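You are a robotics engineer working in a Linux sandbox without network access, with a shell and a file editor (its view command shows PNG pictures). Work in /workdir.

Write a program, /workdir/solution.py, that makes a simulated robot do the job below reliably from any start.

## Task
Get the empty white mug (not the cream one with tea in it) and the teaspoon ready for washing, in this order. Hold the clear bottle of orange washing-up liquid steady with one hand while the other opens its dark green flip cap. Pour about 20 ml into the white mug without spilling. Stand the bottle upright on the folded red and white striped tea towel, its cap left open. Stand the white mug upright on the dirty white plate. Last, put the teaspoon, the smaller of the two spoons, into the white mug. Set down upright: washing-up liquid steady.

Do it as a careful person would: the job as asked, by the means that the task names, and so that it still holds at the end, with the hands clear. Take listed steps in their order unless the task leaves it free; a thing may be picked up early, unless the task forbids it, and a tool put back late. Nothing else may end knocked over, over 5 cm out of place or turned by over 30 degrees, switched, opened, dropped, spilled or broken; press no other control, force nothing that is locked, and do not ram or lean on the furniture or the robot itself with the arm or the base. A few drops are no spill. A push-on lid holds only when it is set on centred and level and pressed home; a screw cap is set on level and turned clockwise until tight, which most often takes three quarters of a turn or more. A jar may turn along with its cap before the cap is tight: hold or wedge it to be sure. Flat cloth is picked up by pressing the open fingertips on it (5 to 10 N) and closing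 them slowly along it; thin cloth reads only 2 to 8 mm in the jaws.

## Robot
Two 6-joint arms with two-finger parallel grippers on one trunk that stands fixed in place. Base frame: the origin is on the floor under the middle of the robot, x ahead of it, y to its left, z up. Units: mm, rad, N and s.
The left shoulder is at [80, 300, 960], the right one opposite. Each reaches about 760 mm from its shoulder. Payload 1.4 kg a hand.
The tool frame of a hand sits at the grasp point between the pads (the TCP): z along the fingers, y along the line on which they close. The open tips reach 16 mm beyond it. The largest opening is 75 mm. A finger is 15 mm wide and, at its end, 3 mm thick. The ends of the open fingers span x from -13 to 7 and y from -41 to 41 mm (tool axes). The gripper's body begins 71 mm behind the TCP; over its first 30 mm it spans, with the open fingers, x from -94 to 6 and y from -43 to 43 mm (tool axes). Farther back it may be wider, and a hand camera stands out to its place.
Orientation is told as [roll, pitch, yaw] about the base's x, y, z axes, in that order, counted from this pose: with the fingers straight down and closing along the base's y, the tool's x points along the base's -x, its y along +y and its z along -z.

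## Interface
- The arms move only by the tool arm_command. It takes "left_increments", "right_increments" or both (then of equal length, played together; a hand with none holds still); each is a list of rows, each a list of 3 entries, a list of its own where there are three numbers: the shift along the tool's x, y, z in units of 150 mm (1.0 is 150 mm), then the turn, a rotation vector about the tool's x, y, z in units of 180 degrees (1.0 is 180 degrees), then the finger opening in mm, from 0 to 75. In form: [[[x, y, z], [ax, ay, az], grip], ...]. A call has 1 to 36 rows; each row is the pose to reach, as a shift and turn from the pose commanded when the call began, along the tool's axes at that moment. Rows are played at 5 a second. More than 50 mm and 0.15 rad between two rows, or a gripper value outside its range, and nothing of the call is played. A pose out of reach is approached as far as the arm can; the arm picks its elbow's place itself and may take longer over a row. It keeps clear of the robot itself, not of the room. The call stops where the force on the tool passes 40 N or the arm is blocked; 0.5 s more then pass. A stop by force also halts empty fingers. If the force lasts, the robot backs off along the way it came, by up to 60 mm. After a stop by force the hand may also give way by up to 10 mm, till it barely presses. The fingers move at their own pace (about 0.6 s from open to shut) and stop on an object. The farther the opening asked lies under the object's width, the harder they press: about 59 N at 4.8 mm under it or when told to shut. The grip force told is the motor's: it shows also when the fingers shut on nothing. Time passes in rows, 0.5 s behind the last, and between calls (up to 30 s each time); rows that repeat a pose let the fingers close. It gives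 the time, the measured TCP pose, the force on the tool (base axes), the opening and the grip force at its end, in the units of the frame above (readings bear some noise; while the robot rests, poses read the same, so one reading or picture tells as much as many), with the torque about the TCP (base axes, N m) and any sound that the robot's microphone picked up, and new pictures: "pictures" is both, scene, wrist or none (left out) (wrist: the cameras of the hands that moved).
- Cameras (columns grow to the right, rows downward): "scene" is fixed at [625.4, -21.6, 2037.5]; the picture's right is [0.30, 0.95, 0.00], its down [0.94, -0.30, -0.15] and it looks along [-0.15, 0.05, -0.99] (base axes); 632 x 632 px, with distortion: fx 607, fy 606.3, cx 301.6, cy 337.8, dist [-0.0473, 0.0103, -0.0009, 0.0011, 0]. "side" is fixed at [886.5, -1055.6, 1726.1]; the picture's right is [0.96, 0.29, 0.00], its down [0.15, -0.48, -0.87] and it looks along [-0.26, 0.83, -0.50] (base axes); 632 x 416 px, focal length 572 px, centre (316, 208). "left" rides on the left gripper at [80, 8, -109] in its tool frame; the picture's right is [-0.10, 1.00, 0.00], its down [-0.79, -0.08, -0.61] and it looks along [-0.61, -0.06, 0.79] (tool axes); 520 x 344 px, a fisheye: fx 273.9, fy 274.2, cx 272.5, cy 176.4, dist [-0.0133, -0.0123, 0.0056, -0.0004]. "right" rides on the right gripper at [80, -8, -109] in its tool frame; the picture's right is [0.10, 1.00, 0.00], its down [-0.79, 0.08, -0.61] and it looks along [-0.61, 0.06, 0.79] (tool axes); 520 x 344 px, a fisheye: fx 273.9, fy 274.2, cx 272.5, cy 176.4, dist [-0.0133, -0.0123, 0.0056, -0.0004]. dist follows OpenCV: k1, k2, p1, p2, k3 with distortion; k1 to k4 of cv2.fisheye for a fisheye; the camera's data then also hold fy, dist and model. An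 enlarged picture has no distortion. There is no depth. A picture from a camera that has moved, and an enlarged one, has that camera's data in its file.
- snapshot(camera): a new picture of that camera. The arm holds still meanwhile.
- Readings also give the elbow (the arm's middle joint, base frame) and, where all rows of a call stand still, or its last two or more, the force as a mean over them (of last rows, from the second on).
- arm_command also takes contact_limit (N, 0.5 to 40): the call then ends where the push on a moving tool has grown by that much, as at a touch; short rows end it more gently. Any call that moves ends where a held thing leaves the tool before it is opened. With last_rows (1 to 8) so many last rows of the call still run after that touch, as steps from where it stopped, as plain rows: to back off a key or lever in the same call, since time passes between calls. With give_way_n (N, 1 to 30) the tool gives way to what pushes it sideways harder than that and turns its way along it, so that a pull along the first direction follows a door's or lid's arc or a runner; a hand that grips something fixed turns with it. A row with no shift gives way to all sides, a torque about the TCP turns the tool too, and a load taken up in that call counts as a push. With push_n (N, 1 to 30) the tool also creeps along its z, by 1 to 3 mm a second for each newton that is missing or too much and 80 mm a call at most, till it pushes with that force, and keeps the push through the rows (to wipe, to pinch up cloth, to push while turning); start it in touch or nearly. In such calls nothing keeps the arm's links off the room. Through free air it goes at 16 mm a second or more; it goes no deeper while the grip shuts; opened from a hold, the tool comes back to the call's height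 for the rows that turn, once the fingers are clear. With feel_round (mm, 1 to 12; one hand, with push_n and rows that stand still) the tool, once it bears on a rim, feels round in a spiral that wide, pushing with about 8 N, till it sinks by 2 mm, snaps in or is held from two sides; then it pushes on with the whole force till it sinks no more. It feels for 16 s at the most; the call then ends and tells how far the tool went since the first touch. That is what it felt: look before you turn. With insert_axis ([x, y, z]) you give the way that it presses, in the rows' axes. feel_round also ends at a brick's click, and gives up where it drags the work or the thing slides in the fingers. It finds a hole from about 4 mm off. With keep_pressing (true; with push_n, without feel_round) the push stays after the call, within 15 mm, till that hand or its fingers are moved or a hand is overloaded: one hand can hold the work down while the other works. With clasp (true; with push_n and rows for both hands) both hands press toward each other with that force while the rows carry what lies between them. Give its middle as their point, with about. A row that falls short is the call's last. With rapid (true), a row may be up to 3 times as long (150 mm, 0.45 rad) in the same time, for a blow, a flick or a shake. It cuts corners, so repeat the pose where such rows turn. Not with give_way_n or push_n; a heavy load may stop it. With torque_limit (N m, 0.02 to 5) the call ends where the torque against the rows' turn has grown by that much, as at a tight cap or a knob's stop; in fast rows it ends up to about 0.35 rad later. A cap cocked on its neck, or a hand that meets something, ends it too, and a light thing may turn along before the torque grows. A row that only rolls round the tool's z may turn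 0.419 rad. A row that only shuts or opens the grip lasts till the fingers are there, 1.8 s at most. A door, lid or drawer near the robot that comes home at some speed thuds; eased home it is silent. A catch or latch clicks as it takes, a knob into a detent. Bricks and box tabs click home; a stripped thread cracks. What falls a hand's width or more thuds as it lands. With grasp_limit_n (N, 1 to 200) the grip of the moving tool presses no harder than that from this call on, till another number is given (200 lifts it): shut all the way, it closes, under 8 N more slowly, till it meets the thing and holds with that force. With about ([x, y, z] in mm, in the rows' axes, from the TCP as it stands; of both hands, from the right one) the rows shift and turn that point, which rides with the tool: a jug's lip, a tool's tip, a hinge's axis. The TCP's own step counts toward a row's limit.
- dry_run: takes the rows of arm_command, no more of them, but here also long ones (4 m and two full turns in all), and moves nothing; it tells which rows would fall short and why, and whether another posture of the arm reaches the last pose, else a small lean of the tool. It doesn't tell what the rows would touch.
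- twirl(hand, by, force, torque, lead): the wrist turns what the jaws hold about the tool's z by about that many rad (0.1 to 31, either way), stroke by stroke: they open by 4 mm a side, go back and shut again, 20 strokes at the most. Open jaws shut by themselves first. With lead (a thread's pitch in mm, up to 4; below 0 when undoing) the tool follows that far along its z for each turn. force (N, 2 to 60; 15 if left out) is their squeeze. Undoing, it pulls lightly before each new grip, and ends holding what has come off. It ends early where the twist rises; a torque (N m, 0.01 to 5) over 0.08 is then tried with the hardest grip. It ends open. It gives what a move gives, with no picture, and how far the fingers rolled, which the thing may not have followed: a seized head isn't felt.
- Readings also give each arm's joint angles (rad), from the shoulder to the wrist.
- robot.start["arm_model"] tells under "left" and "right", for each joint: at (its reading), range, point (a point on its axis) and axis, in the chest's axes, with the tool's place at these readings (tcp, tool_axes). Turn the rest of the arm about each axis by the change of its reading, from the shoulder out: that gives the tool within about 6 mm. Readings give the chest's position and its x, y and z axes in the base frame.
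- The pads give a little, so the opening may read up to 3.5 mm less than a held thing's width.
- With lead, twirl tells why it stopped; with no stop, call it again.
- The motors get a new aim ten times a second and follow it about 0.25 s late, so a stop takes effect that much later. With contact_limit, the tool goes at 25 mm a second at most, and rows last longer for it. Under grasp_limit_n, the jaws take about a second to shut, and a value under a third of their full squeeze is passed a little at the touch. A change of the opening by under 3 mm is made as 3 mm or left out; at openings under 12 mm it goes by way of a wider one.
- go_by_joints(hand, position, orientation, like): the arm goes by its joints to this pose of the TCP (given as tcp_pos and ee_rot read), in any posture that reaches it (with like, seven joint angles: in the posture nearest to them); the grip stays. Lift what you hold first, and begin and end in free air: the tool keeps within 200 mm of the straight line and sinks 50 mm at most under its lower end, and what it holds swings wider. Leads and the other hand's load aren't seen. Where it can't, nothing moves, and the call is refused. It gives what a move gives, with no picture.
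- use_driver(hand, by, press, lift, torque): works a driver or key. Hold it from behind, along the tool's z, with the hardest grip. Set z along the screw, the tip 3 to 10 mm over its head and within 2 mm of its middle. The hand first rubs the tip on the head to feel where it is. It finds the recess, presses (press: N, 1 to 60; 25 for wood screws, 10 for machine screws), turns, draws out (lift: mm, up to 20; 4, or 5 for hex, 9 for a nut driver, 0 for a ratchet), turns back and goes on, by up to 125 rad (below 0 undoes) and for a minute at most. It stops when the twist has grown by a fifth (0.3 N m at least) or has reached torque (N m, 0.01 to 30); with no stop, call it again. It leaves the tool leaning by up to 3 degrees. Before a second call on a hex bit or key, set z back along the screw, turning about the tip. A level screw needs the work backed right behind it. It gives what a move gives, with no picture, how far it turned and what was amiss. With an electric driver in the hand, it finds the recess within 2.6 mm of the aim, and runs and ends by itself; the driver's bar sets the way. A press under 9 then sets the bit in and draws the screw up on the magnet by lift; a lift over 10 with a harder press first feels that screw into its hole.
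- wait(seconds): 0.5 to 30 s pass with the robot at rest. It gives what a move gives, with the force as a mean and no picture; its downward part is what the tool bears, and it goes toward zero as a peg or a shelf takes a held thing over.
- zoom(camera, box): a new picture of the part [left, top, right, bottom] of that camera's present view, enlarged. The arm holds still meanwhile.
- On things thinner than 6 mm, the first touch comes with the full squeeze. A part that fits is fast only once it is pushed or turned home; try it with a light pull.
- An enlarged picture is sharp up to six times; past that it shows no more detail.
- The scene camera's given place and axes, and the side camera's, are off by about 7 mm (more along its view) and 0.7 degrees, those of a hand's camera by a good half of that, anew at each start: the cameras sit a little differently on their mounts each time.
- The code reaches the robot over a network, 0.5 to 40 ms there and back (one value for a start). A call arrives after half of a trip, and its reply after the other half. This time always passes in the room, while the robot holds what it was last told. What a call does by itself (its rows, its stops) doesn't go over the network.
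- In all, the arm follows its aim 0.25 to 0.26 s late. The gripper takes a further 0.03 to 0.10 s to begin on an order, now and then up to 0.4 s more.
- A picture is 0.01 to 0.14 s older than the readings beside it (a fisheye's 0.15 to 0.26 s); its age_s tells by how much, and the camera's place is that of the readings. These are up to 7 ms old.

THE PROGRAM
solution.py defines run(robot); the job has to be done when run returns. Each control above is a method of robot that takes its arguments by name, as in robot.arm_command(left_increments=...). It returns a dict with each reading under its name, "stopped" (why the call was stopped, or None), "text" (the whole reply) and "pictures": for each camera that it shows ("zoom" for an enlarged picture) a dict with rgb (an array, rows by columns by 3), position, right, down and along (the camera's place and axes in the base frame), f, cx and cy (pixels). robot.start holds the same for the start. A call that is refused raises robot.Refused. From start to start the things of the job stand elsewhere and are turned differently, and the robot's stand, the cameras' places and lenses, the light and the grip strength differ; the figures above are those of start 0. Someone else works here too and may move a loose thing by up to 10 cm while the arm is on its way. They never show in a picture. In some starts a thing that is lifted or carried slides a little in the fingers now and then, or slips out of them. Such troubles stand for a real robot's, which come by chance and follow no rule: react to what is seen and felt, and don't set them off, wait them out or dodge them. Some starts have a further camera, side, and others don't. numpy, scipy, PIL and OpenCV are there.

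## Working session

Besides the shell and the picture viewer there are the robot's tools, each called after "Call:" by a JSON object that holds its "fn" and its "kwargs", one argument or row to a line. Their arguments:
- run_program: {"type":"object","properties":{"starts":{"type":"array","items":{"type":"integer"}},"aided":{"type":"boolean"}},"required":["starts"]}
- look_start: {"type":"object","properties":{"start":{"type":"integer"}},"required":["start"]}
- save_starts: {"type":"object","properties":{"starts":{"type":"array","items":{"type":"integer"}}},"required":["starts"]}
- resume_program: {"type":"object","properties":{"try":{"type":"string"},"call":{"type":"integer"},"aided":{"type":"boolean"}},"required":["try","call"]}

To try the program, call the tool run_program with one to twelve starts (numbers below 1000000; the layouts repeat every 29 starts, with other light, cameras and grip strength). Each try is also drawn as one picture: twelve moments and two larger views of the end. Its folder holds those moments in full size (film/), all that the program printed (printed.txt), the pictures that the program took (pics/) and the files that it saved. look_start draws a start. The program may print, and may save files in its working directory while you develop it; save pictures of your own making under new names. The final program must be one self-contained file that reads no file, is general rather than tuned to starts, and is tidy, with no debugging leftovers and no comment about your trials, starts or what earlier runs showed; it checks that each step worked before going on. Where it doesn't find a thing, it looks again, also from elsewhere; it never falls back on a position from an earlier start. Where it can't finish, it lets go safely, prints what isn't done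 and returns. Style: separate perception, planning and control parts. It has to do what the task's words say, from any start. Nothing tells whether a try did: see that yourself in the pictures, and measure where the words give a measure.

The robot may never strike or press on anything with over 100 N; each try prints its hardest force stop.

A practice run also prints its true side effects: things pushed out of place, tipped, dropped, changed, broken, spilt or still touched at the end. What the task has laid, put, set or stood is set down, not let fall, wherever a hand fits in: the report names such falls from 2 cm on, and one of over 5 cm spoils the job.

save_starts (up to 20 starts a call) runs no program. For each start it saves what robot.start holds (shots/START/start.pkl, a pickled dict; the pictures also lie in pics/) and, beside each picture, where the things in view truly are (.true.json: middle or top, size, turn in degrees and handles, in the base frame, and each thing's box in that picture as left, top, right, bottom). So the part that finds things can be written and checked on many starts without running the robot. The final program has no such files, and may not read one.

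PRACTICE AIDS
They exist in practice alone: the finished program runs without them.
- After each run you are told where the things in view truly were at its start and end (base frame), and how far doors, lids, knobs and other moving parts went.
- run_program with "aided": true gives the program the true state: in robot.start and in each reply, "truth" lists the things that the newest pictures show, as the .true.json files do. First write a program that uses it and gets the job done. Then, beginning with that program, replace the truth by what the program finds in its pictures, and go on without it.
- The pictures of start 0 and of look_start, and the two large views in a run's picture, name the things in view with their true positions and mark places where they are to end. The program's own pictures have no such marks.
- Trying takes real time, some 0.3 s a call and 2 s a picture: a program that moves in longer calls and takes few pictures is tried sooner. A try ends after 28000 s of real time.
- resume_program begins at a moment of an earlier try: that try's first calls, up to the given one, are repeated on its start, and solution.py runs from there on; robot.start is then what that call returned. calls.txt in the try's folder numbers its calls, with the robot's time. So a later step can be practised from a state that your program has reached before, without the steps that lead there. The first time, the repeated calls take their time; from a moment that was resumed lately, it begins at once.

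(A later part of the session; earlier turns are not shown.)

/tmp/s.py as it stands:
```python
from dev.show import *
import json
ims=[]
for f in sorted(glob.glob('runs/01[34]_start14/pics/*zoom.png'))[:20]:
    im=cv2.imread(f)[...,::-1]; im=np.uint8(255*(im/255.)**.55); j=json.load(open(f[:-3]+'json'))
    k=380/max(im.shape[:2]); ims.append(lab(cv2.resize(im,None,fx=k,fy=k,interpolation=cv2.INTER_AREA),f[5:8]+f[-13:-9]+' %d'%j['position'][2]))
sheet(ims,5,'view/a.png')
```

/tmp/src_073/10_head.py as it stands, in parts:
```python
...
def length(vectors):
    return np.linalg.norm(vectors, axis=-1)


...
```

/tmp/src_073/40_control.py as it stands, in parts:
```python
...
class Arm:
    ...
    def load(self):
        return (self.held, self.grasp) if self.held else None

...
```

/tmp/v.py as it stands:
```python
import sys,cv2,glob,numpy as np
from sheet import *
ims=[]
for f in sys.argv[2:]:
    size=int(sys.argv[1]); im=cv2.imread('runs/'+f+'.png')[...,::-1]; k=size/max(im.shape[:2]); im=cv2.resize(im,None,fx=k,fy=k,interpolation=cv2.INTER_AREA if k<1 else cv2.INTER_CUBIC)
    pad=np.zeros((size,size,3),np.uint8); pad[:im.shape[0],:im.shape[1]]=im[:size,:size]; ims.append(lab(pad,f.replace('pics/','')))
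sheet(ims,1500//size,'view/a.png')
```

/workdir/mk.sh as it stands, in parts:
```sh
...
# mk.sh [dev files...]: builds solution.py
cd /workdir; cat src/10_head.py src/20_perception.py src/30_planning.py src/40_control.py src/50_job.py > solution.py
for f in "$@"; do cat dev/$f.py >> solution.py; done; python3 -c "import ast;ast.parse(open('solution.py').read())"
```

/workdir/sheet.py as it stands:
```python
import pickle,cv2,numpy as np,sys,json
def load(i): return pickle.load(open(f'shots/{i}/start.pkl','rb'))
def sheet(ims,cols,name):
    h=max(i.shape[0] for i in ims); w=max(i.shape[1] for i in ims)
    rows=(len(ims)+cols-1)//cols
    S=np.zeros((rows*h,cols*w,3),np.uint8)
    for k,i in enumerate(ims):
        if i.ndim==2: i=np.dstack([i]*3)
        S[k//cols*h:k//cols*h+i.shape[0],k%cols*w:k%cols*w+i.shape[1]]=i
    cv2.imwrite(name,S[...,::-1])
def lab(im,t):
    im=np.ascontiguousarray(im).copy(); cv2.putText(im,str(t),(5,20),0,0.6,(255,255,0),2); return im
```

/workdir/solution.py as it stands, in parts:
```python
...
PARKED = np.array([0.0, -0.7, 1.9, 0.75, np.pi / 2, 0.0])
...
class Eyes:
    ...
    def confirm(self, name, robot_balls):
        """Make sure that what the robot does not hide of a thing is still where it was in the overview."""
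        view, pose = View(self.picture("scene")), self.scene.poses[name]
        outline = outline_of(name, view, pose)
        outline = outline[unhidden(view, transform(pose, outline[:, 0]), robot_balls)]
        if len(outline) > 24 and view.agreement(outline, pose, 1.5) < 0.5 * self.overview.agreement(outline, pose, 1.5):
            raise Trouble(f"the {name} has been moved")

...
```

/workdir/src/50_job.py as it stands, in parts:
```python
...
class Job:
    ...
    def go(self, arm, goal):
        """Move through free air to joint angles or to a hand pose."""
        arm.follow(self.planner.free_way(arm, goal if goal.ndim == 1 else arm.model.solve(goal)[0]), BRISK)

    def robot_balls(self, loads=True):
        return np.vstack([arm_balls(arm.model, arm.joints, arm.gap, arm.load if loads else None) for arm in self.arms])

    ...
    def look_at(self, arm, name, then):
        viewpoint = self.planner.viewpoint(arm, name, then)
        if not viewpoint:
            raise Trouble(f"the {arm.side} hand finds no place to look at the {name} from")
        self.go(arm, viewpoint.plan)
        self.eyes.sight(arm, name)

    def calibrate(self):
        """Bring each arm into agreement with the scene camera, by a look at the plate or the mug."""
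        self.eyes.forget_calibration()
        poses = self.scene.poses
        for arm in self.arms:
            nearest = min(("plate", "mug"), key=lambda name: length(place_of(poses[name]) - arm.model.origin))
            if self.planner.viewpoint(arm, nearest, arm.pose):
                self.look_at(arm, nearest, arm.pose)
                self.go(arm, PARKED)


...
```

View /workdir/view/a.png

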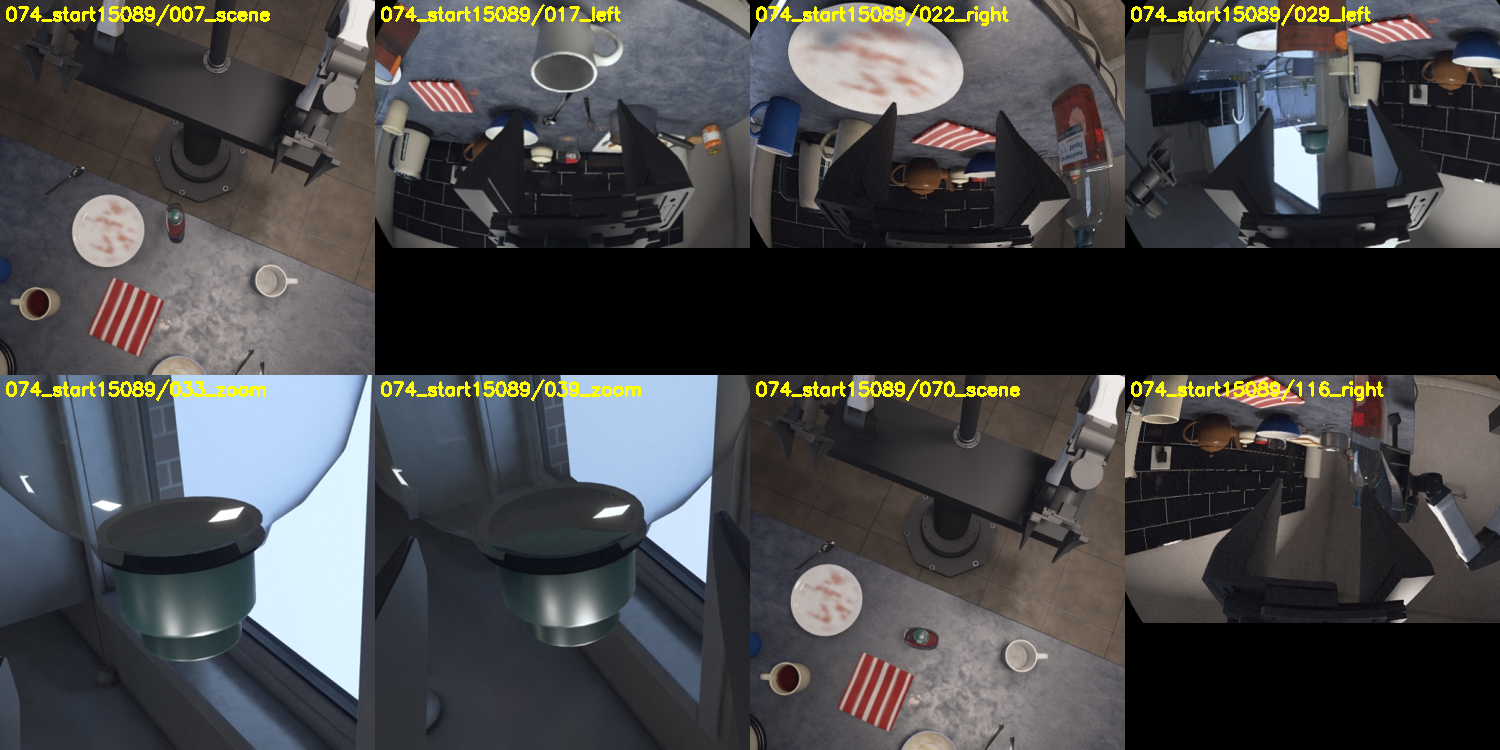

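```bash
cd /workdir && export PYTHONPATH=$PYTHONPATH:.:dev && python3 /tmp/v.py 500 074_start15089/film/{01_23s,02_51s,03_78s,04_100s,05_123s,06_153s}
```

```text
(no output)
```

View /workdir/view/a.png

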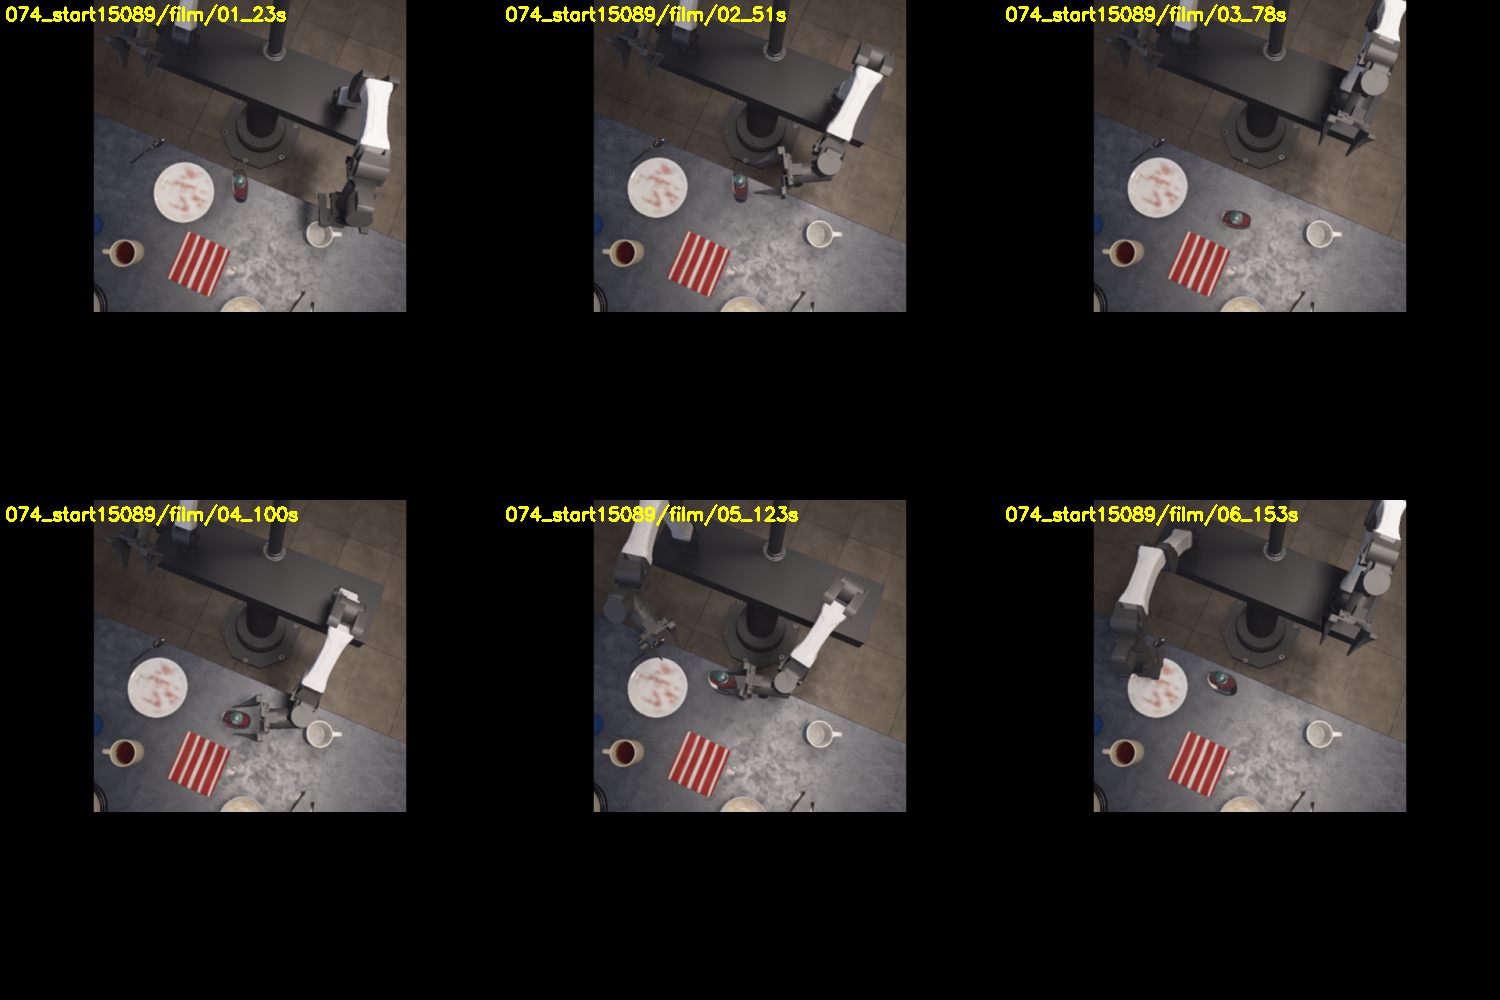

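```bash
cd /workdir && cat runs/0[4-7]*/printed.txt 2>/dev/null | grep "Looking again" | sed 's/left\|right/X/' | sort | uniq -c | sort -rn; ls -d runs/0[4-7]* | wc -l; grep -l "moved\|not see the mug\|not see the bottle\|not see the plate\|not see the cap" runs/0[5-7]*/printed.txt | while read f; do echo $f $(grep -h "moved\|not see the [mbpc]" $f | head -2 | cut -c1-90); done
```

```text
     44 Looking again, as no hand can take the spoon where it is.
     25 Looking again, as the spoon has slipped.
     18 Looking again, as the spoon was let fall.
     14 Looking again, as the X hand does not see the spoon where it was.
     11 Looking again, as the X hand cannot reach along its way.
     10 Looking again, as the fingers missed the spoon.
      9 Looking again, as the bottle has slipped.
      5 Looking again, as the mug has slipped.
      3 Looking again, as the lid is not to be seen.
      2 Looking again, as the spoon is not to be seen.
      2 Looking again, as the bottle has slid in the fingers.
      2 Looking again, as the bottle has been taken too often.
      1 Looking again, as the mug is not where it was.
      1 Looking again, as the bottle's cap is not where it should be.
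      1 Looking again, as the X hand does not see the bottle where it was.
      1 Looking again, as the X arm stopped (right hand): the held thing left the tool; the commanded pose is now the measured one.
179
runs/074_start15089/printed.txt Looking again, as the right hand does not see the bottle where it was.
```

```bash
cd /workdir && cat src/30_planning.py
```

```text
# ======================================================================================
# Planning: which hand takes a thing how, where it goes, and by which way
# ======================================================================================

CLUTTER_HEIGHT, LIFT = 105.0, 32.0
LEAST_ROOM, AMPLE_ROOM = 7.0, 30.0
OPENING = {"bottle": 75.0, "mug": 32.0, "spoon": 27.0}
TIGHT_OPENING = {"bottle": 62.0, "mug": 22.0, "spoon": 17.0}
LID_OPENING, LID_LIFT = 60.0, rad(40)
LID_MOVES = ("poised", "pinch", "lifted", "behind", "swept", "withdrawn")
# The height that a hand aims at to look at a thing, and its pitch then.
VIEWS = {"bottle": (135, rad(25)), "mug": (MUG_HEIGHT, rad(58)), "plate": (PLATE_RIM, rad(62)), "spoon": (5, rad(65))}

# Things as obstacles: upright prisms round a line, as (from, to, hollow radius, thickness, bottom, top).
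PRISMS = {
    "bottle": [((-19, 0), (19, 0), 0, 23, 0, 182), ((0, 0), (0, 0), 0, 18, 182, 223)],
    "open lid": [((0, 14), (0, 30), 0, 13, 210, 236)],
    "mug": [((0, 0), (0, 0), 37.7, 2, 0, MUG_HEIGHT), ((40, 0), (70, 0), 0, 8, 0, 87)],
    "plate": [((0, 0), (0, 0), *part) for part in ((94, 6, 0, PLATE_RIM), (82, 6, 0, 14), (70, 6, 0, 10),
                                                   (0, 64, 0, PLATE_WELL))],
    "towel": [((0, 0), (0, 0), 0, 90, 0, TOWEL_HEIGHT)] + [((-68, y), (68, -y), 0, 17, 0, TOWEL_HEIGHT)
                                                          for y in (-68, 68)],
    "spoon": [((-62, 0), (58, 0), 0, 12, 0, 14)],
}

# Whatever moves is a set of balls (x, y, z, radius).
BALLS = {
    "bottle": np.array([(x, 0, z, 23) for x in (-19, 19) for z in (20, 55, 90, 125, 160)]
                       + [(0, 0, 200, 18), (0, 27, 222, 14)]),
    "mug": np.array([(*point, 15) for z in (14, 48, 81) for point in ring(25, z, 6)]
                    + [(60, 0, 35, 18), (60, 0, 68, 18)]),
    "spoon": np.array([(-66, 0, 3, 4), (-40, 0, 5, 4), (-15, 0, 9, 4), (10, 0, 12, 4), (44, 0, 12, 13),
                       (64, 0, 10, 6)]),
}
FINGER = np.array([(x, radius, z, radius) for z, radius, xs in
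                   ((14, 2, (5, -3)), (0, 3, (4, -14)), (-20, 5.5, (1.5, -15, -30)), (-38, 8, (-1, -25, -48)),
                    (-57, 11, (-4, -30, -56, -83))) for x in xs])
HAND = np.array([(x, y, -81, 10) for x in (-4, -30, -57, -84) for y in (-33, 0, 33)]
                + [(-44, 0, -118, 31), (-44, 0, -166, 42), (-80, 0, -101, 19),
                   (30, 0, -112, 8), (55, 0, -117, 8), (88, 8, -121, 17), (88, -8, -121, 17)])
LINKS = {1: np.array([(0, 0, z, 44) for z in (150, 205, 264)]),
         2: np.array([(0, 0, z, 42) for z in (55, 110, 160, 205)]),
         3: np.array([(0, 0, 0, 48)]),
         4: np.array([(-40, 0, 0, 38)])}
MAST = np.array([(-30, 0, z, 45) for z in range(950, 1600, 50)], float)


def placed(pose, balls):
    centres = transform(pose, balls[:, :3])
    return np.concatenate([centres, np.broadcast_to(balls[:, 3:], centres.shape[:-1] + (1,))], -1)


def arm_balls(model, joints, opening, load=None):
    """The arm, fingers first, with a load of (name, grasp)."""
    frames = model.frames(joints)
    finger = FINGER + [0, opening / 2, 0, 0]
    parts = [placed(frames[-1], np.vstack([finger, finger * [1, -1, 1, 1], HAND]))]
    parts += [placed(frames[index], balls) for index, balls in LINKS.items()]
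    if load is not None:
        parts.append(placed(frames[-1] @ inverse(load[1]), BALLS[load[0]]))
    return np.concatenate(parts, -2)


def prism_distance(sideways, height, bottom, top):
    upward = np.maximum(height - top, bottom - height)
    return np.hypot(np.maximum(sideways, 0), np.maximum(upward, 0)) + np.minimum(np.maximum(sideways, upward), 0)


def ball_distance(balls, others):
    """The least gap between two sets of balls."""
    a, b = balls[..., :3], others[..., :3]
    squares = (a * a).sum(-1)[..., None] + (b * b).sum(-1)[..., None, :] - 2 * a @ np.swapaxes(b, -1, -2)
    return (np.sqrt(abs(squares)) - balls[..., 3:] - others[..., None, :, 3]).min((-1, -2))


def grasps_of(name):
    """The ways to hold a thing, as tool poses in its frame, and what each costs."""
    if name == "bottle":
        ways = [(turn("z", end) @ shift(-4, 0, height) @ pointing(skew, rad(pitch)),
                 (height - 134) / 80 + pitch / 30 + 2 * abs(skew))
                for end, (height, pitch), skew in
                product((0, np.pi), ((134, 0), (144, 0), (144, 6)), rad([0, -10, 10]))]
        ways += [(turn("z", yaw) @ shift(13 - pitch / 6, 0, COLLAR_FOOT + 5.5) @ pointing(0, rad(pitch))
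                  @ inverse(TIP_CORNER), 0.6 + pitch / 100)
                 for yaw, pitch in product(rad(np.arange(0, 360, 15)), (0, 20, 40))]
    elif name == "mug":
        ways = [(turn("z", angle) @ shift(MUG_BORE + 1, side * (62 - pitch) / 3, MUG_HEIGHT - 12 - pitch / 4)
                 @ pointing(side * np.pi / 2, rad(pitch)) @ inverse(TIP_CORNER), (60 - pitch) / 50)
                for angle, side, pitch in product(rad(np.arange(60, 301, 20)), (-1, 1), (30, 40, 50, 60))]
    else:
        pitches = (45, 55, 64, 72, 80, 88)
        by_handle = [((along, 0, 0), 0, pitch, abs(pitch - 82) / 40) for along, pitch in product((-36, -26), pitches)]
        by_neck = [((4, -lean / 8, height), lean, pitch, abs(pitch - 80) / 100 + (lean / 20) ** 2 + height / 5)
                   for lean, pitch, height in product((0, -9, 9, -17, 17, -25, 25), pitches, (0, 5))]
        by_overhang = [((along, -lean / 8, -6), lean, pitch, (lean / 30) ** 2)
                       for along, lean, pitch in product((-58, -36), (0, -16, 16, -30, 30), (30, *pitches[::2]))]
        ways = [(shift(*tips) @ turn("x", rad(lean)) @ pointing(yaw, rad(pitch)) @ inverse(TIP_CORNER), cost)
                for (tips, lean, pitch, cost), yaw in product(by_handle + by_neck + by_overhang, (0, np.pi))]
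    return np.array([way[0] for way in ways]), np.array([way[1] for way in ways])


def by_collar(grasp):
    return place_of(grasp)[..., 2] > COLLAR_FOOT


def poised(name, hand):
    """Where the hand waits before it closes in on a thing, and where it withdraws to."""
    back, up = {"bottle": (48, 0), "mug": (0, 48), "spoon": (0, 35), "spoon in mug": (40, 25)}[name]
    return shift(z=up) @ hand @ shift(z=-back)


def lid_moves(bottle, yaw):
    """The hand poses of LID_MOVES, from the yaw given in the bottle's frame: the lid is pinched and
    lifted, and then swept over with one finger."""
    aim = pointing(yaw, rad(6))
    reach = 9 + 5 * np.maximum(-np.sin(yaw), 0)
    pinch = shift(reach * np.cos(yaw), reach * np.sin(yaw) - 1.6, COLLAR_TOP + 2.5) @ aim @ inverse(TIP_CORNER)
    finger = shift(-7, np.sign(np.cos(yaw)) * LID_OPENING / 2, -5)
    behind, swept = (shift(0, y, COLLAR_TOP + 14) @ aim @ finger for y in (-22, 40 - 12 * abs(np.sin(yaw))))
    moves = [pinch @ shift(z=-42), pinch, hinged(LID_LIFT) @ pinch, behind, swept,
             shift(z=22) @ swept @ shift(z=-35)]
    return bottle[..., None, :, :] @ np.stack(moves, -3)


def pouring(spot, tilt):
    """The bottle's poses at these tilts, beside a mug at spot; it tips toward the spot's -y."""
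    marks = rad([0, 20, 45, 60, 72, 85, 110])
    aside = np.interp(tilt, marks, [135, 95, 48, 26, 20, 20, 21])
    height = np.interp(tilt, marks, [COLLAR_TOP + LIFT + 5, 242, 200, 162, 134, 124, 121])
    return spot[..., None, :, :] @ shift(0, aside, height) @ turn("x", tilt) @ shift(z=-COLLAR_TOP)


def spoon_in_mug(mug, toward, lean, spin, height):
    """The spoon's poses over the mug and in it, its tip that high over the floor and leaning toward a yaw."""
    hanging = turn("y", np.pi / 2 - lean) @ turn("x", spin) @ shift(-SPOON_LENGTH / 2, 0, -10)
    tips = np.stack([shift(0 * lean, 0, MUG_HEIGHT + 22), shift(36 * np.tan(lean), 0, MUG_FLOOR + height)], -3)
    return (shift(*place_of(mug)) @ turn("z", toward))[..., None, :, :] @ tips @ hanging[..., None, :, :]


@dataclass
class Choice:
    """A way to do something and its merit; -inf where there is none."""
    merit: float = -np.inf
    plan: object = None

    def __bool__(self):
        return bool(self.merit > -np.inf)


def best_of(merits, plans):
    if not len(merits):
        return Choice()
    best = int(np.argmax(merits))
    return Choice(merits[best], plans[best])


class Planner:
    """unrest shakes up the choice of grasps, so that one that has failed is not tried over and over."""

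    def __init__(self, scene, arms):
        self.scene, self.arms, self.unrest = scene, arms, 0.0
        self.random = np.random.default_rng(0)

    def other(self, arm):
        return next(other for other in self.arms if other is not arm)

    # --- Room and reach

    def room(self, balls, without=None, floor=0.0):
        """The least gap between balls and the scene without one thing. floor is added to their gaps to the worktop."""
        height = balls[..., 2] - WORKTOP
        gaps = [height + floor, prism_distance(look_up(self.scene.clutter, cells(balls)), height, -500, CLUTTER_HEIGHT)]
        for name, pose in self.scene.poses.items():
            if name == without:
                continue
            local = transform(inverse(pose), balls[..., :3])
            parts = PRISMS[name] + (PRISMS["open lid"] if name == "bottle" and self.scene.lid_angle > 0 else [])
            for start, end, hollow, thickness, bottom, top in parts:
                line, point = np.subtract(end, start), local[..., :2] - start
                nearest = (point @ line / (line @ line + 1e-9)).clip(0, 1)[..., None] * line
                sideways = abs(length(point - nearest) - hollow) - thickness
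                gaps.append(prism_distance(sideways, local[..., 2], bottom or -500, top))
        return (np.min(gaps, 0) - balls[..., 3]).min(-1)

    def rate(self, arm, poses, opening, name, load=None, beside=None, least_slack=0.04, touching=False, tight=False):
        """The merit of each run of hand poses [n, k, 4, 4] at a thing, by its room and its slack to the joints'
        limits. The fingers may be touching the worktop, and where it is tight they may graze other things."""
        joints, slack = arm.model.solve(poses)
        merits, slack = np.full(len(poses), -np.inf), slack.min(-1) - least_slack
        for batch in np.array_split(np.flatnonzero(slack > 0), 1 + (slack > 0).sum() // 200):
            if not len(batch):
                continue
            balls = arm_balls(arm.model, joints[batch], opening, load)
            fingers = np.arange(balls.shape[-2]) < 2 * len(FINGER)
            balls[..., 3] -= tight * (4 + 6 * fingers)
            room = self.room(balls, name, touching * AMPLE_ROOM * fingers)
            if beside is not None:
                room = np.minimum(room, ball_distance(balls, beside[batch, None]))
            room = room.min(-1)
            merit = np.sqrt(room.clip(0, AMPLE_ROOM) / AMPLE_ROOM) * 2 + np.sqrt(slack[batch].clip(0, 0.3) / 0.3)
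            merits[batch] = np.where(room > LEAST_ROOM, merit, -np.inf)
        return merits

    def rate_hold(self, arm, name, hands, tight=False, **options):
        """The merit of taking or leaving a standing thing with these hand poses."""
        poses = np.stack([hands, poised(name, hands), shift(z=LIFT) @ hands], 1)
        opening = (TIGHT_OPENING if tight else OPENING)[name]
        return self.rate(arm, poses, opening, name, touching=name == "spoon", tight=tight, **options)

    def finger_opening(self, arm, name, grasp):
        """How far the fingers open to take a thing."""
        roomy = self.rate_hold(arm, name, self.scene.poses[name] @ grasp[None])[0] > -np.inf
        return (OPENING if roomy else TIGHT_OPENING)[name]

    def free_spots(self, name, count, arms):
        """Poses within these arms' range in which a thing can stand on bare worktop that has been seen."""
        random = np.random.default_rng(0)
        places = GRID[::3, ::3][self.scene.bare[::3, ::3] > 15]
        places = places[np.all([length(places - arm.model.origin[:2]) < 730 for arm in arms], 0)]
        if not len(places):
            return np.zeros((0, 4, 4))
        spots = standing(*random.choice(places, count).T, random.uniform(-np.pi, np.pi, count))
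        footprint = placed(spots, BALLS[name] * [1, 1, 0, 1])
        on_top = (look_up(self.scene.bare, cells(footprint)) - footprint[..., 3]).min(-1)
        return spots[(on_top > 18) & (self.room(footprint, name, floor=500) > 20)]

    def travel(self, name, spots):
        """The cost of moving a thing to each spot."""
        here = self.scene.poses[name]
        return length(place_of(spots) - place_of(here)) / 600 + abs(wrap(yaw_of(spots) - yaw_of(here))) / 8

    # --- Tasks: each tells how well an arm can do it with a given grasp

    def opening(self, arm, grasp):
        """Where the bottle is to stand while the other hand opens it, and that hand's yaw in the bottle's frame."""
        if by_collar(grasp):
            return Choice()
        stations = np.concatenate([self.scene.poses["bottle"][None], self.free_spots("bottle", 5000, self.arms)])
        holding = self.rate_hold(arm, "bottle", stations @ grasp) - self.travel("bottle", stations)
        holding[0] += 0.3
        stations, holding = stations[holding > -np.inf], holding[holding > -np.inf]
        skews = rad(np.arange(-40, 41, 10))
        station, skew = (index.ravel() for index in np.indices((len(stations), len(skews))))
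        yaws = (np.pi if grasp[0, 2] > 0 else 0) + skews[skew]
        holder = arm_balls(arm.model, arm.model.solve(stations @ grasp)[0], BOTTLE_THICKNESS)
        merits = self.rate(self.other(arm), lid_moves(stations[station], yaws), LID_OPENING, "bottle",
                           beside=holder[station])
        merits = (merits + holding[station]) / 2 - skews[skew] ** 2
        return best_of(merits, list(zip(stations[station], yaws)))

    def pour(self, arm, grasp):
        """How the frame of pouring() is to be turned about the mug."""
        if by_collar(grasp):
            return Choice()
        spots = self.scene.poses["mug"] @ turn("z", rad(np.arange(0, 360, 6)))
        hands = pouring(spots, rad([0, 20, 45, 60, 72, 85, 106])) @ grasp
        merits = self.rate(arm, hands, BOTTLE_THICKNESS, "bottle", load=("bottle", grasp))
        return best_of(merits - self.travel("bottle", hands[:, 0] @ inverse(grasp)) / 2, spots)

    def standing_on(self, name, support):
        return lambda arm, grasp: self.stand(arm, grasp, name, support)

    def stand(self, arm, grasp, name, support):
        """Where the bottle is to stand on the towel, or the mug on the plate."""
        centre = self.scene.poses[support]
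        shorts = np.arange(0, 55, 3) if support == "towel" else np.array([0, 8])
        short, yaw = (grid.ravel() for grid in np.meshgrid(shorts, rad(np.arange(0, 360, 4))))
        inward = arm.model.origin[:2] - place_of(centre)[:2]
        spots = standing(*(place_of(centre)[:2] + short[:, None] * inward / length(inward)).T, yaw,
                         WORKTOP + SUPPORT_HEIGHT[support])
        merits = self.rate_hold(arm, name, spots @ grasp, least_slack=0.0 if support == "towel" else 0.04)
        return best_of(merits - short / 40 - (short / 28) ** 4 - self.travel(name, spots) / 2, spots)

    def insert(self, arm, grasp):
        """How the spoon goes into the mug: the arguments of spoon_in_mug()."""
        leanings = [(0, 0)] + list(product(rad(np.arange(0, 360, 45)), rad([10, 20])))
        ways = np.array([(*leaning, spin, height) for leaning, spin, height in
                         product(leanings, rad(np.arange(0, 360, 15)), (1.0, 12.0))])
        over, inside = np.moveaxis(spoon_in_mug(self.scene.poses["mug"], *ways.T) @ grasp, 1, 0)
        poses = np.stack([over, inside, poised("spoon in mug", inside)], 1)
        return best_of(self.rate(arm, poses, OPENING["spoon"], "spoon") - 3 * ways[:, 1] ** 2 - ways[:, 3] / 30, ways)

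    # --- Choosing hand and grasp

    def usable_grasps(self, name, pose):
        """The grasps and their costs, but for those that an open lid or the worktop is in the way of."""
        grasps, costs = grasps_of(name)
        usable = ~by_collar(grasps) | (self.scene.lid_angle == 0)
        usable &= place_of(pose @ grasps @ TIP_CORNER)[:, 2] > WORKTOP - 3
        return grasps[usable], costs[usable] + self.random.uniform(0, self.unrest, usable.sum())

    def next_hold(self, name, task, then=None):
        """How to take a thing for a task, and if possible for the task then as well: (arm, grasp, None), or
        (arm, grasp, spot) where it is first to be put down at spot and taken anew."""
        def worth(arm, grasp):
            merit = task(arm, grasp).merit
            return merit - 1.5 * (then is not None and merit > -np.inf and then(arm, grasp).merit < 0.3)

        def ranked(holds):
            return sorted((hold for hold in holds if hold[2] > -np.inf), key=lambda hold: -hold[2])

        def new_holds(tight):
            grasps, costs = self.usable_grasps(name, self.scene.poses[name])
            hands = self.scene.poses[name] @ grasps
            return ranked((arm, grasp, merit) for arm in self.arms
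                          for grasp, merit in zip(grasps, self.rate_hold(arm, name, hands, tight) - costs))

        takes = [(arm, arm.grasp, 0.0) for arm in self.arms if arm.held == name] or new_holds(False) or new_holds(True)
        if not takes:
            raise Trouble(f"no hand can take the {name} where it is")
        worths = [worth(arm, grasp) for arm, grasp, _ in takes]
        best = np.argmax(np.add(worths, [merit for _, _, merit in takes]))
        if worths[best] < 1.0:
            uses = ranked((arm, grasp, worth(arm, grasp) - cost) for arm in self.arms
                          for grasp, cost in zip(*self.usable_grasps(name, standing(0, 0))))
            uses = [use for use in uses if use[2] > worths[best] + 0.6]
            relay = self.relay(name, takes[:30], uses[:16], 1500) or self.relay(name, takes, uses[:60], 6000)
            if relay:
                return relay.plan
        if worths[best] == -np.inf:
            raise Trouble(f"no hold on the {name} would serve")
        return *takes[best][:2], None

    def relay(self, name, takes, uses, count):
        """The best spot to put a thing with one of the holds takes, so that one of the holds uses can be had."""
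        best = Choice()
        for pair in product(self.arms, repeat=2):
            spots = self.free_spots(name, count, pair)
            first, second = ([hold for hold in holds if hold[0] is arm] for holds, arm in zip((takes, uses), pair))
            if first and second and len(spots):
                leaving, retaking = (np.array([self.rate_hold(arm, name, spots @ grasp, least_slack=0.08) + merit
                                               for arm, grasp, merit in holds]) for holds in (first, second))
                choice = best_of(leaving.max(0) + retaking.max(0) - self.travel(name, spots),
                                 [(*first[take][:2], spot) for take, spot in zip(leaving.argmax(0), spots)])
                best = max(best, choice, key=lambda entry: entry.merit)
        return best

    def rest(self, arm):
        """Where the held thing can be put down."""
        spots = self.free_spots(arm.held, 6000, [arm])
        choice = best_of(self.rate_hold(arm, arm.held, spots @ arm.grasp) - 2 * self.travel(arm.held, spots), spots)
        if not choice:
            raise Trouble(f"there is no place to put the {arm.held} down")
        return choice.plan

    @staticmethod
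    def retreat(arm):
        """The joint path on which an empty hand comes away from what it was at: up if it points down, else back.
        At the end of its reach it is raised from the shoulder."""
        steps = [(50, 0), (35, 0), (35, 25), (15, 45)] if arm.pose[2, 2] < -0.35 else [(12, 50), (0, 45), (25, 25)]
        for up, back in steps:
            path, slack = arm.model.solve(straight(arm.pose, shift(z=up) @ arm.pose @ shift(z=-back)))
            if slack[-1] > -0.08 and slack.min() > min(-0.08, slack[0] - 0.02):
                return path
        return np.linspace(arm.joints, arm.joints - [0, 0.09, 0, 0, 0, 0], 8)

    def viewpoint(self, arm, name, then):
        """Joint angles from which the hand's camera sees a thing from a safe distance, near the hand pose then."""
        height, best_pitch = VIEWS[name]
        yaw, pitch, distance = np.array(list(product(rad(np.arange(-180, 180, 10)), rad(np.arange(-20, 21, 10)),
                                                     (110, 150, 200, 260, 330)))).T
        hands = shift(*transform(self.scene.poses[name], height * UP)) @ pointing(yaw, best_pitch + pitch)
        joints, slack = arm.model.solve(hands @ shift(z=-distance))
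        joints, costs = joints[slack > 0.05], (4 * abs(pitch) + distance / 150)[slack > 0.05]
        if not len(joints):
            return Choice()
        costs += length(joints - arm.model.solve(then)[0]) - self.clearance(arm, joints).clip(max=55) / 10
        return best_of(-costs, joints)

    # --- Ways

    def clearance(self, arm, joints):
        """The gap between the arm, with what it holds, and everything else."""
        other = self.other(arm)
        balls = arm_balls(arm.model, joints, arm.gap, arm.load)
        robot = np.vstack([arm_balls(other.model, other.joints, other.gap), MAST])
        return np.minimum(self.room(balls, arm.held), ball_distance(balls, robot))

    def free_way(self, arm, goal):
        """A joint path through free air."""
        start = arm.joints
        between = start + self.random.uniform(0, 1, (120, 1)) * (goal - start)
        raised = arm.model.solve(shift(*self.random.uniform((-120, -60, 20), (20, 60, 200), (120, 3)).T)
                                 @ arm.model.pose(between))[0]
        vias = np.vstack([raised, between + self.random.normal(0, 0.35, (120, 6)), [PARKED]])
        vias = vias[((vias > arm.model.LIMITS[0] + 0.1) & (vias < arm.model.LIMITS[1] - 0.1)).all(-1)]
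        return self._way(arm, start, goal, vias, (500, 450, 350, 220, 170, 110), 45,
                         lambda joints: (joints, np.ones(len(joints))))

    def carrying_way(self, arm, start, goal):
        """A joint path that takes the held thing, upright and low, from one raised pose to another."""
        ahead = np.arctan2(arm.grasp[1, 2], arm.grasp[0, 2])
        start, goal = (np.array([*place_of(pose), wrap(yaw_of(pose) + ahead)]) for pose in (start, goal))
        vias = start + self.random.uniform(0, 1, (300, 1)) * (goal - start)
        vias += self.random.normal(0, 1, (300, 4)) * (90, 90, 0, 0.5)
        vias[:, 2] += self.random.choice([0, 0, 15, 25], 300)
        vias = np.vstack([[end + [0, 0, rise, 0] for end in (start, goal) for rise in (25, 95, 130)], vias])

        def solve(states):
            return arm.model.solve(standing(*states[:, :2].T, states[:, 3] - ahead, states[:, 2]) @ arm.grasp)
        return self._way(arm, start, goal, vias, (1, 1, 3, 150), 24, solve)

    def _way(self, arm, start, goal, vias, weights, wanted, solve):
        """The shortest chain of straight legs that keeps the wanted gap, or less where the ends have less."""
        def gaps(states):
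            joints, slack = solve(states)
            return np.where(slack > least_slack, self.clearance(arm, joints), -np.inf)

        def leg(a, b):
            return np.linspace(a, b, 2 + int(length((b - a) * weights) / 12))

        least_slack = min(*solve(np.array([start, goal]))[1], 0) - 0.03
        ends, via_gaps = gaps(np.array([start, goal])), gaps(vias)
        for gap, growth, count in ((wanted, 0.25, 50), (wanted * 0.6, 0.08, 80), (LEAST_ROOM, 0.0, 200)):
            def blocked(states):
                near_ends = (ends - 3 + growth * length((states[:, None] - [start, goal]) * weights)).min(-1)
                return gaps(states) < np.minimum(gap, near_ends)

            nodes = np.vstack([start, goal, vias[via_gaps > gap][:count]])
            costs, clear = length((nodes[:, None] - nodes) * weights) + 30, set()
            while True:
                before = dijkstra(costs, indices=1, return_predecessors=True)[1]
                chain = [0]
                while before[chain[-1]] >= 0:
                    chain.append(before[chain[-1]])
                legs = list(zip(chain, chain[1:]))
                if not legs:
                    break
                if clear.issuperset(legs):
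                    return solve(np.vstack([leg(nodes[a], nodes[b]) for a, b in legs]))[0]
                for a, b in set(legs) - clear:
                    if blocked(leg(nodes[a], nodes[b])).any():
                        costs[a, b] = costs[b, a] = 0
                    else:
                        clear.add((a, b))
        raise Trouble(f"the {arm.side} arm finds no clear way")
```

```bash
cd /workdir && export PYTHONPATH=$PYTHONPATH:.:dev && cat > dev/t_sc.py <<'E'
import sys,glob,pickle,re,numpy as np
exec(''.join(open('src/%s.py'%n).read() for n in ('10_head','20_perception')))
np.set_printoptions(precision=2,suppress=True,linewidth=200)
rows=[]
for f in sorted(glob.glob('runs/0[4-6]*/log.pkl')):
    if f<'runs/046': continue
    try: L=pickle.load(open(f,'rb'))
    except Exception as e: continue
    d=f[:-7]; txt=''.join(open(g).read() for g in glob.glob(d+'said.txt')+glob.glob(d+'printed.txt'))
    tr=[(int(m.group(1)),m.group(2)) for m in re.finditer(r'\[(\d+)[^\]]*\] TROUBLE (.*)',txt)]
    S=[l for l in L if l['name']=='spoon']
    for a,b in zip(S,S[1:]):
        if b['call']-a['call']>8: continue
        nx=[t for c,t in tr if 0<=c-b['call']<22 and ('missed' in t or 'not see' in t)]
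        rows.append((d[5:-1],a['score'],b['score'],length(b['twist'][:3]),len(b['outline']),nx[0][4:22] if nx else ''))
ok=np.array([r[1:5] for r in rows if not r[5]]); print(len(ok)); print(np.percentile(ok,[0,2,5,10,50,90,98,100],axis=0))
for r in rows:
    if r[5] or r[2]<.5 or r[3]>12: print('%s %.2f %.2f %.0f n%d %s'%r)
E
python3 dev/t_sc.py
```

```text
117
[[  0.4    0.36   0.67  62.  ]
 [  0.45   0.41   0.86  67.24]
 [  0.47   0.49   1.29  84.6 ]
 [  0.48   0.52   1.68  88.6 ]
 [  0.62   0.66   4.9   98.  ]
 [  0.74   0.76   9.99 130.  ]
 [  0.77   0.81  13.8  130.  ]
 [  0.78   0.85  17.07 130.  ]]
048_start1 0.40 0.49 6 n122 
048_start11 0.43 0.28 4 n130 right hand does no
048_start11 0.43 0.50 16 n130 
048_start11 0.46 0.37 5 n130 
048_start16 0.63 0.54 12 n121 
050_start62 0.77 0.06 5 n96 right hand does no
050_start75 0.64 0.73 4 n88 fingers missed the
050_start9 0.75 0.70 6 n92 fingers missed the
051_start66 0.61 0.09 3 n130 right hand does no
051_start66 0.58 0.47 6 n130 
055_start98 0.53 0.46 3 n130 
055_start99 0.59 0.18 23 n130 right hand does no
061_start132 0.63 0.58 14 n127 
062_start1 0.63 0.51 17 n124 
062_start1 0.62 0.56 8 n124 fingers missed the
062_start1 0.62 0.62 5 n122 fingers missed the
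062_start1 0.65 0.61 8 n120 fingers missed the
062_start1 0.65 0.70 7 n121 fingers missed the
062_start1 0.63 0.69 6 n120 fingers missed the
062_start26 0.72 0.76 14 n92 
062_start28 0.55 0.49 3 n130 
062_start28 0.48 0.38 6 n130 
063_start1 0.47 0.50 1 n128 
063_start1 0.61 0.61 6 n120 fingers missed the
063_start1 0.60 0.81 14 n83 
063_start28 0.46 0.36 4 n130 
```

```bash
cd /workdir && python3 - <<'E'
s=open('src/50_job.py').read()
old='''                self.look_at(arm, nearest, arm.pose)
                self.go(arm, PARKED)
'''
assert s.count(old)==1
s=s.replace(old,old+"                self.eyes.confirm(nearest, self.robot_balls())\n")
open('src/50_job.py','w').write(s)
E
./mk.sh; diff solution.py /tmp/solution_073.py
```

```text
2040d2039
<                 self.eyes.confirm(nearest, self.robot_balls())
```

Call:
{"fn": "run_program", "kwargs": {
  "starts": [15089]
}}

```text
start 15089: the program ran to its end; ended at 397 s after 325 calls; force stops 0; side effects: none; picture: runs/075_start15089/film.png
truly, at the start (base frame, mm): washing-up liquid bottle middle [500.0, 98.0, 1007.0], turned 26.0 degrees; flip lid middle [501.0, 97.0, 1118.0], turned to -0.0 degrees (shut 0.0, open 150.0); mug middle [531.0, 391.0, 947.0], turned 112.0 degrees; folded tea towel middle [770.0, 70.0, 908.0], turned -90.0 degrees; side plate middle [580.0, -70.0, 910.0], turned -90.0 degrees; teaspoon middle [502.0, -249.0, 907.0], turned 150.0 degrees; cutlery drawer middle [659.0, 200.0, 754.0], slid to 0.0 (shut 0.0, open 400.0); tumbler middle [650.0, -520.0, 946.0], turned -90.0 degrees; food cupboard door middle [474.0, -301.0, 503.0], turned to 0.0 degrees (shut 0.0, open 100.0); utensil drawer middle [658.0, 200.0, 600.0], slid to 0.0 (shut 0.0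, open 400.0); mug middle [790.0, -320.0, 947.0], turned -125.0 degrees; spoon middle [805.0, 385.0, 909.0], turned -16.0 degrees
truly, at the end (base frame, mm): washing-up liquid bottle middle [764.0, 69.0, 1023.0], turned 151.0 degrees; flip lid middle [751.0, 45.0, 1135.0], turned to 150.0 degrees (shut 0.0, open 150.0); mug middle [570.0, -65.0, 954.0], turned 116.0 degrees; folded tea towel middle [773.0, 69.0, 908.0], turned -90.0 degrees; side plate middle [580.0, -70.0, 910.0], turned -90.0 degrees; teaspoon middle [593.0, -64.0, 978.0], turned -130.0 degrees; tumbler middle [650.0, -520.0, 946.0], turned -90.0 degrees
truly, parts that move: flip lid turns from 0 (shut) to 150 (open) degrees: -0 at the start, -0 to 150 on the way, 150 at the end; cutlery drawer slides from 0 (shut) to 400 (open) mm: 0 at the start, 0 to 0 on the way, 0 at the end; food cupboard door turns from 0 (shut) to 100 (open) degrees: 0 at the start, 0 to 0 on the way, 0 at the end; utensil drawer slides from 0 (shut) to 400 (open) mm: 0 at the start, 0 to 0 on the way, 0 at the end; kettle lid turns from 0 (shut) to 82 (open) degrees: -0 at the start, -0 to -0 on the way, -0 at the end; kettle switch turns from 0 (shut) to 14 (open) degrees: 0 at the start, 0 to 0 on the way, 0 at the end
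Looking again, as the bottle has slid in the fingers.
```

```bash
cd /workdir && cat src/10_head.py
```

```text
"""Get the white mug and the teaspoon ready for washing.

The file has five parts: geometry, perception, planning, control and the job itself.
Lengths are in mm, angles in rad and forces in N. A pose is a 4x4 matrix in the base frame as the
scene camera measures it; each arm's model is shifted into that frame by what its hand camera sees.
"""
from contextlib import suppress
from dataclasses import dataclass, field, replace
from functools import cached_property
from itertools import product

import cv2
import numpy as np
from scipy import ndimage
from scipy.sparse.csgraph import dijkstra
from scipy.spatial.transform import Rotation

# ======================================================================================
# Geometry: the things, poses and the arms' kinematics
# ======================================================================================

rad = np.radians
UP = np.array([0.0, 0.0, 1.0])
WORKTOP = 900.0

# A thing's frame has its origin where it stands. Its x runs along the bottle's wide side (the
# cap's tab is toward -y, the hinge toward +y), toward the mug's handle or toward the spoon's bowl.
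BOTTLE_SECTIONS = ((41.4, 22.4, 4.0), (41.4, 22.4, 162.5), (37.0, 20.3, 178.0))
BOTTLE_THICKNESS = 44.6
FLANGE_RADIUS, COLLAR_RADIUS, COLLAR_FOOT, COLLAR_TOP = 18.2, 15.3, 194.5, 213.5
LID_RADIUS, LID_TOP, HINGE_OFFSET, SPOUT_RADIUS = 12.5, 222.2, 14.0, 3.7
TAB_REACH, TAB_HALF_WIDTH = 15.8, 6.3
MUG_RADIUS, MUG_BORE, MUG_HEIGHT, MUG_FLOOR = 39.4, 36.1, 95.0, 6.0
PLATE_RADIUS, PLATE_RIM, PLATE_WELL, WELL_RADIUS = 100.0, 19.0, 6.0, 62.0
TOWEL_SIDE, TOWEL_HEIGHT = 160.0, 16.0
SPOON_LENGTH, LARGER_SPOON_LENGTH = 140.0, 189.0
SUPPORT_HEIGHT = {"towel": TOWEL_HEIGHT, "plate": PLATE_WELL}
PARKED = np.array([0.0, -0.7, 1.9, 0.75, np.pi / 2, 0.0])


class Trouble(Exception):
    """A step did not go as planned."""


def shift(x=0.0, y=0.0, z=0.0):
    """Translations; the arguments broadcast."""
    x, y, z = np.broadcast_arrays(x, y, z)
    pose = np.zeros(x.shape + (4, 4)) + np.eye(4)
    pose[..., 0, 3], pose[..., 1, 3], pose[..., 2, 3] = x, y, z
    return pose


def turn(axis, angle):
    """Rotations about the axis "x", "y" or "z"."""
    i, j = {"x": (1, 2), "y": (2, 0), "z": (0, 1)}[axis]
    pose = np.zeros(np.shape(angle) + (4, 4)) + np.eye(4)
    pose[..., i, i] = pose[..., j, j] = np.cos(angle)
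    pose[..., j, i], pose[..., i, j] = np.sin(angle), -np.sin(angle)
    return pose


def standing(x, y, yaw=0.0, z=WORKTOP):
    return shift(x, y, z) @ turn("z", yaw)


def pointing(yaw, pitch):
    """Orientation of a hand whose fingers point toward yaw and downward by pitch."""
    return turn("z", yaw) @ turn("y", np.pi / 2 + np.asarray(pitch))


def inverse(pose):
    return np.linalg.inv(pose)


def place_of(pose):
    return pose[..., :3, 3]


def yaw_of(pose):
    return np.arctan2(pose[..., 1, 0], pose[..., 0, 0])


def transform(pose, points):
    """Points of a pose's frame in the outer frame."""
    points = np.asarray(points, float)
    if points.ndim == 1:
        return pose[..., :3, :3] @ points + pose[..., :3, 3]
    return points @ np.swapaxes(pose[..., :3, :3], -1, -2) + pose[..., None, :3, 3]


def wrap(angle):
    return (angle + np.pi) % (2 * np.pi) - np.pi


def length(vectors):
    return np.linalg.norm(vectors, axis=-1)


def rotation_vector(pose):
    return Rotation.from_matrix(pose[..., :3, :3]).as_rotvec()


def nudged(pose, centre, twists):
    """A pose after a shift and a turn about a centre, both in the outer frame's axes: [..., 6]."""
    moves = shift(*np.moveaxis(centre + twists[..., :3], -1, 0))
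    moves[..., :3, :3] = Rotation.from_rotvec(twists[..., 3:]).as_matrix()
    return moves @ shift(*-centre) @ pose


def straight(start, end):
    """Closely spaced poses on the straight way from one pose to another."""
    spin = rotation_vector(inverse(start) @ end)
    step = place_of(end) - place_of(start)
    share = np.linspace(0, 1, 2 + int(max(length(step) / 8, length(spin) / 0.05)))[:, None]
    poses = shift(*(place_of(start) + share * step).T)
    poses[:, :3, :3] = start[:3, :3] @ Rotation.from_rotvec(share * spin).as_matrix()
    return poses


# The fingertips' corner on the camera's side, in the tool's frame.
TIP_CORNER = shift(7.0, 0.0, 16.0)


class Kinematics:
    """One arm: a swivel, three parallel bends, a sideways tilt of the wrist and a roll."""

    LIMITS = np.array([[-2.583, -1.536, 0.035, -1.536, 0.035, -2.059],
                       [3.019, 2.059, 3.054, 1.536, 3.107, 2.059]])
    SHOULDER, UPPER_ARM, FOREARM, FOREARM_KINK, WRIST = 20.0, 264.0, 252.24, 0.2402, 73.9
    TOOL = shift(43.8, 0.0, 166.4)
    LEAST_ELBOW_BEND, MOST_WRIST_TILT = 0.22, rad(76)

    def __init__(self, side, chest):
        self.side = side
        self.sign = -1 if side == "left" else 1
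        self.mount = np.asarray(chest, float) + [60.0, -300.0 * self.sign, 0.0]
        self.offset, self.zero = np.zeros(3), np.zeros(6)

    @property
    def origin(self):
        return self.mount + self.offset

    def frames(self, joints):
        """The frame behind each joint, and last the tool's."""
        swivel, shoulder, elbow, bend, tilt, roll = np.moveaxis(joints + self.zero, -1, 0)
        links = [turn("z", self.sign * swivel),
                 shift(self.SHOULDER) @ turn("y", shoulder),
                 shift(z=self.UPPER_ARM) @ turn("y", elbow - self.FOREARM_KINK),
                 shift(z=self.FOREARM) @ turn("y", bend + self.FOREARM_KINK),
                 shift(z=self.WRIST) @ turn("x", self.sign * (tilt - np.pi / 2)),
                 turn("z", self.sign * roll),
                 self.TOOL]
        frames = [shift(*self.origin)]
        for link in links:
            frames.append(frames[-1] @ link)
        return frames[1:]

    def pose(self, joints):
        return self.frames(joints)[-1]

    def solve(self, pose):
        """Joint angles for tool poses, and their slack to the nearest limit (below 0: out of reach)."""
        wrist = place_of(pose @ inverse(self.TOOL)) - self.origin
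        swivel = np.arctan2(wrist[..., 1], wrist[..., 0])
        local = turn("z", -swivel) @ pose
        tilt = -np.arcsin(np.clip(local[..., 1, 2], -1, 1))
        roll = np.arctan2(local[..., 1, 0], local[..., 1, 1])
        slope = np.arctan2(local[..., 0, 2], local[..., 2, 2]) % (2 * np.pi)
        out = length(wrist[..., :2]) - self.SHOULDER - self.WRIST * np.sin(slope)
        rise = wrist[..., 2] - self.WRIST * np.cos(slope)
        upper, fore = self.UPPER_ARM, self.FOREARM
        elbow = np.arccos(np.clip((out ** 2 + rise ** 2 - upper ** 2 - fore ** 2) / (2 * upper * fore), -1, 1))
        shoulder = np.arctan2(out, rise) - np.arctan2(fore * np.sin(elbow), upper + fore * np.cos(elbow))
        joints = np.stack([self.sign * swivel, shoulder, elbow + self.FOREARM_KINK,
                           slope - shoulder - elbow - self.FOREARM_KINK,
                           np.pi / 2 + self.sign * tilt, self.sign * roll], -1) - self.zero
        slack = np.minimum(joints - self.LIMITS[0], self.LIMITS[1] - joints).min(-1)
        return joints, np.minimum.reduce([slack, elbow - self.LEAST_ELBOW_BEND, self.MOST_WRIST_TILT - abs(tilt)])

    def jacobian(self, joints, point):
        """How a point that rides with the tool moves and turns with each joint: [..., joint, 6]."""
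        frames = self.frames(joints)
        point = transform(frames[-1], point)
        signs = [self.sign, 1, 1, 1, self.sign, self.sign]
        axes = [sign * frame[..., :3, column] for frame, column, sign in zip(frames, (2, 1, 1, 1, 0, 2), signs)]
        return np.stack([np.concatenate([np.cross(axis, point - place_of(frame)), axis], -1)
                         for frame, axis in zip(frames, axes)], -2)
```

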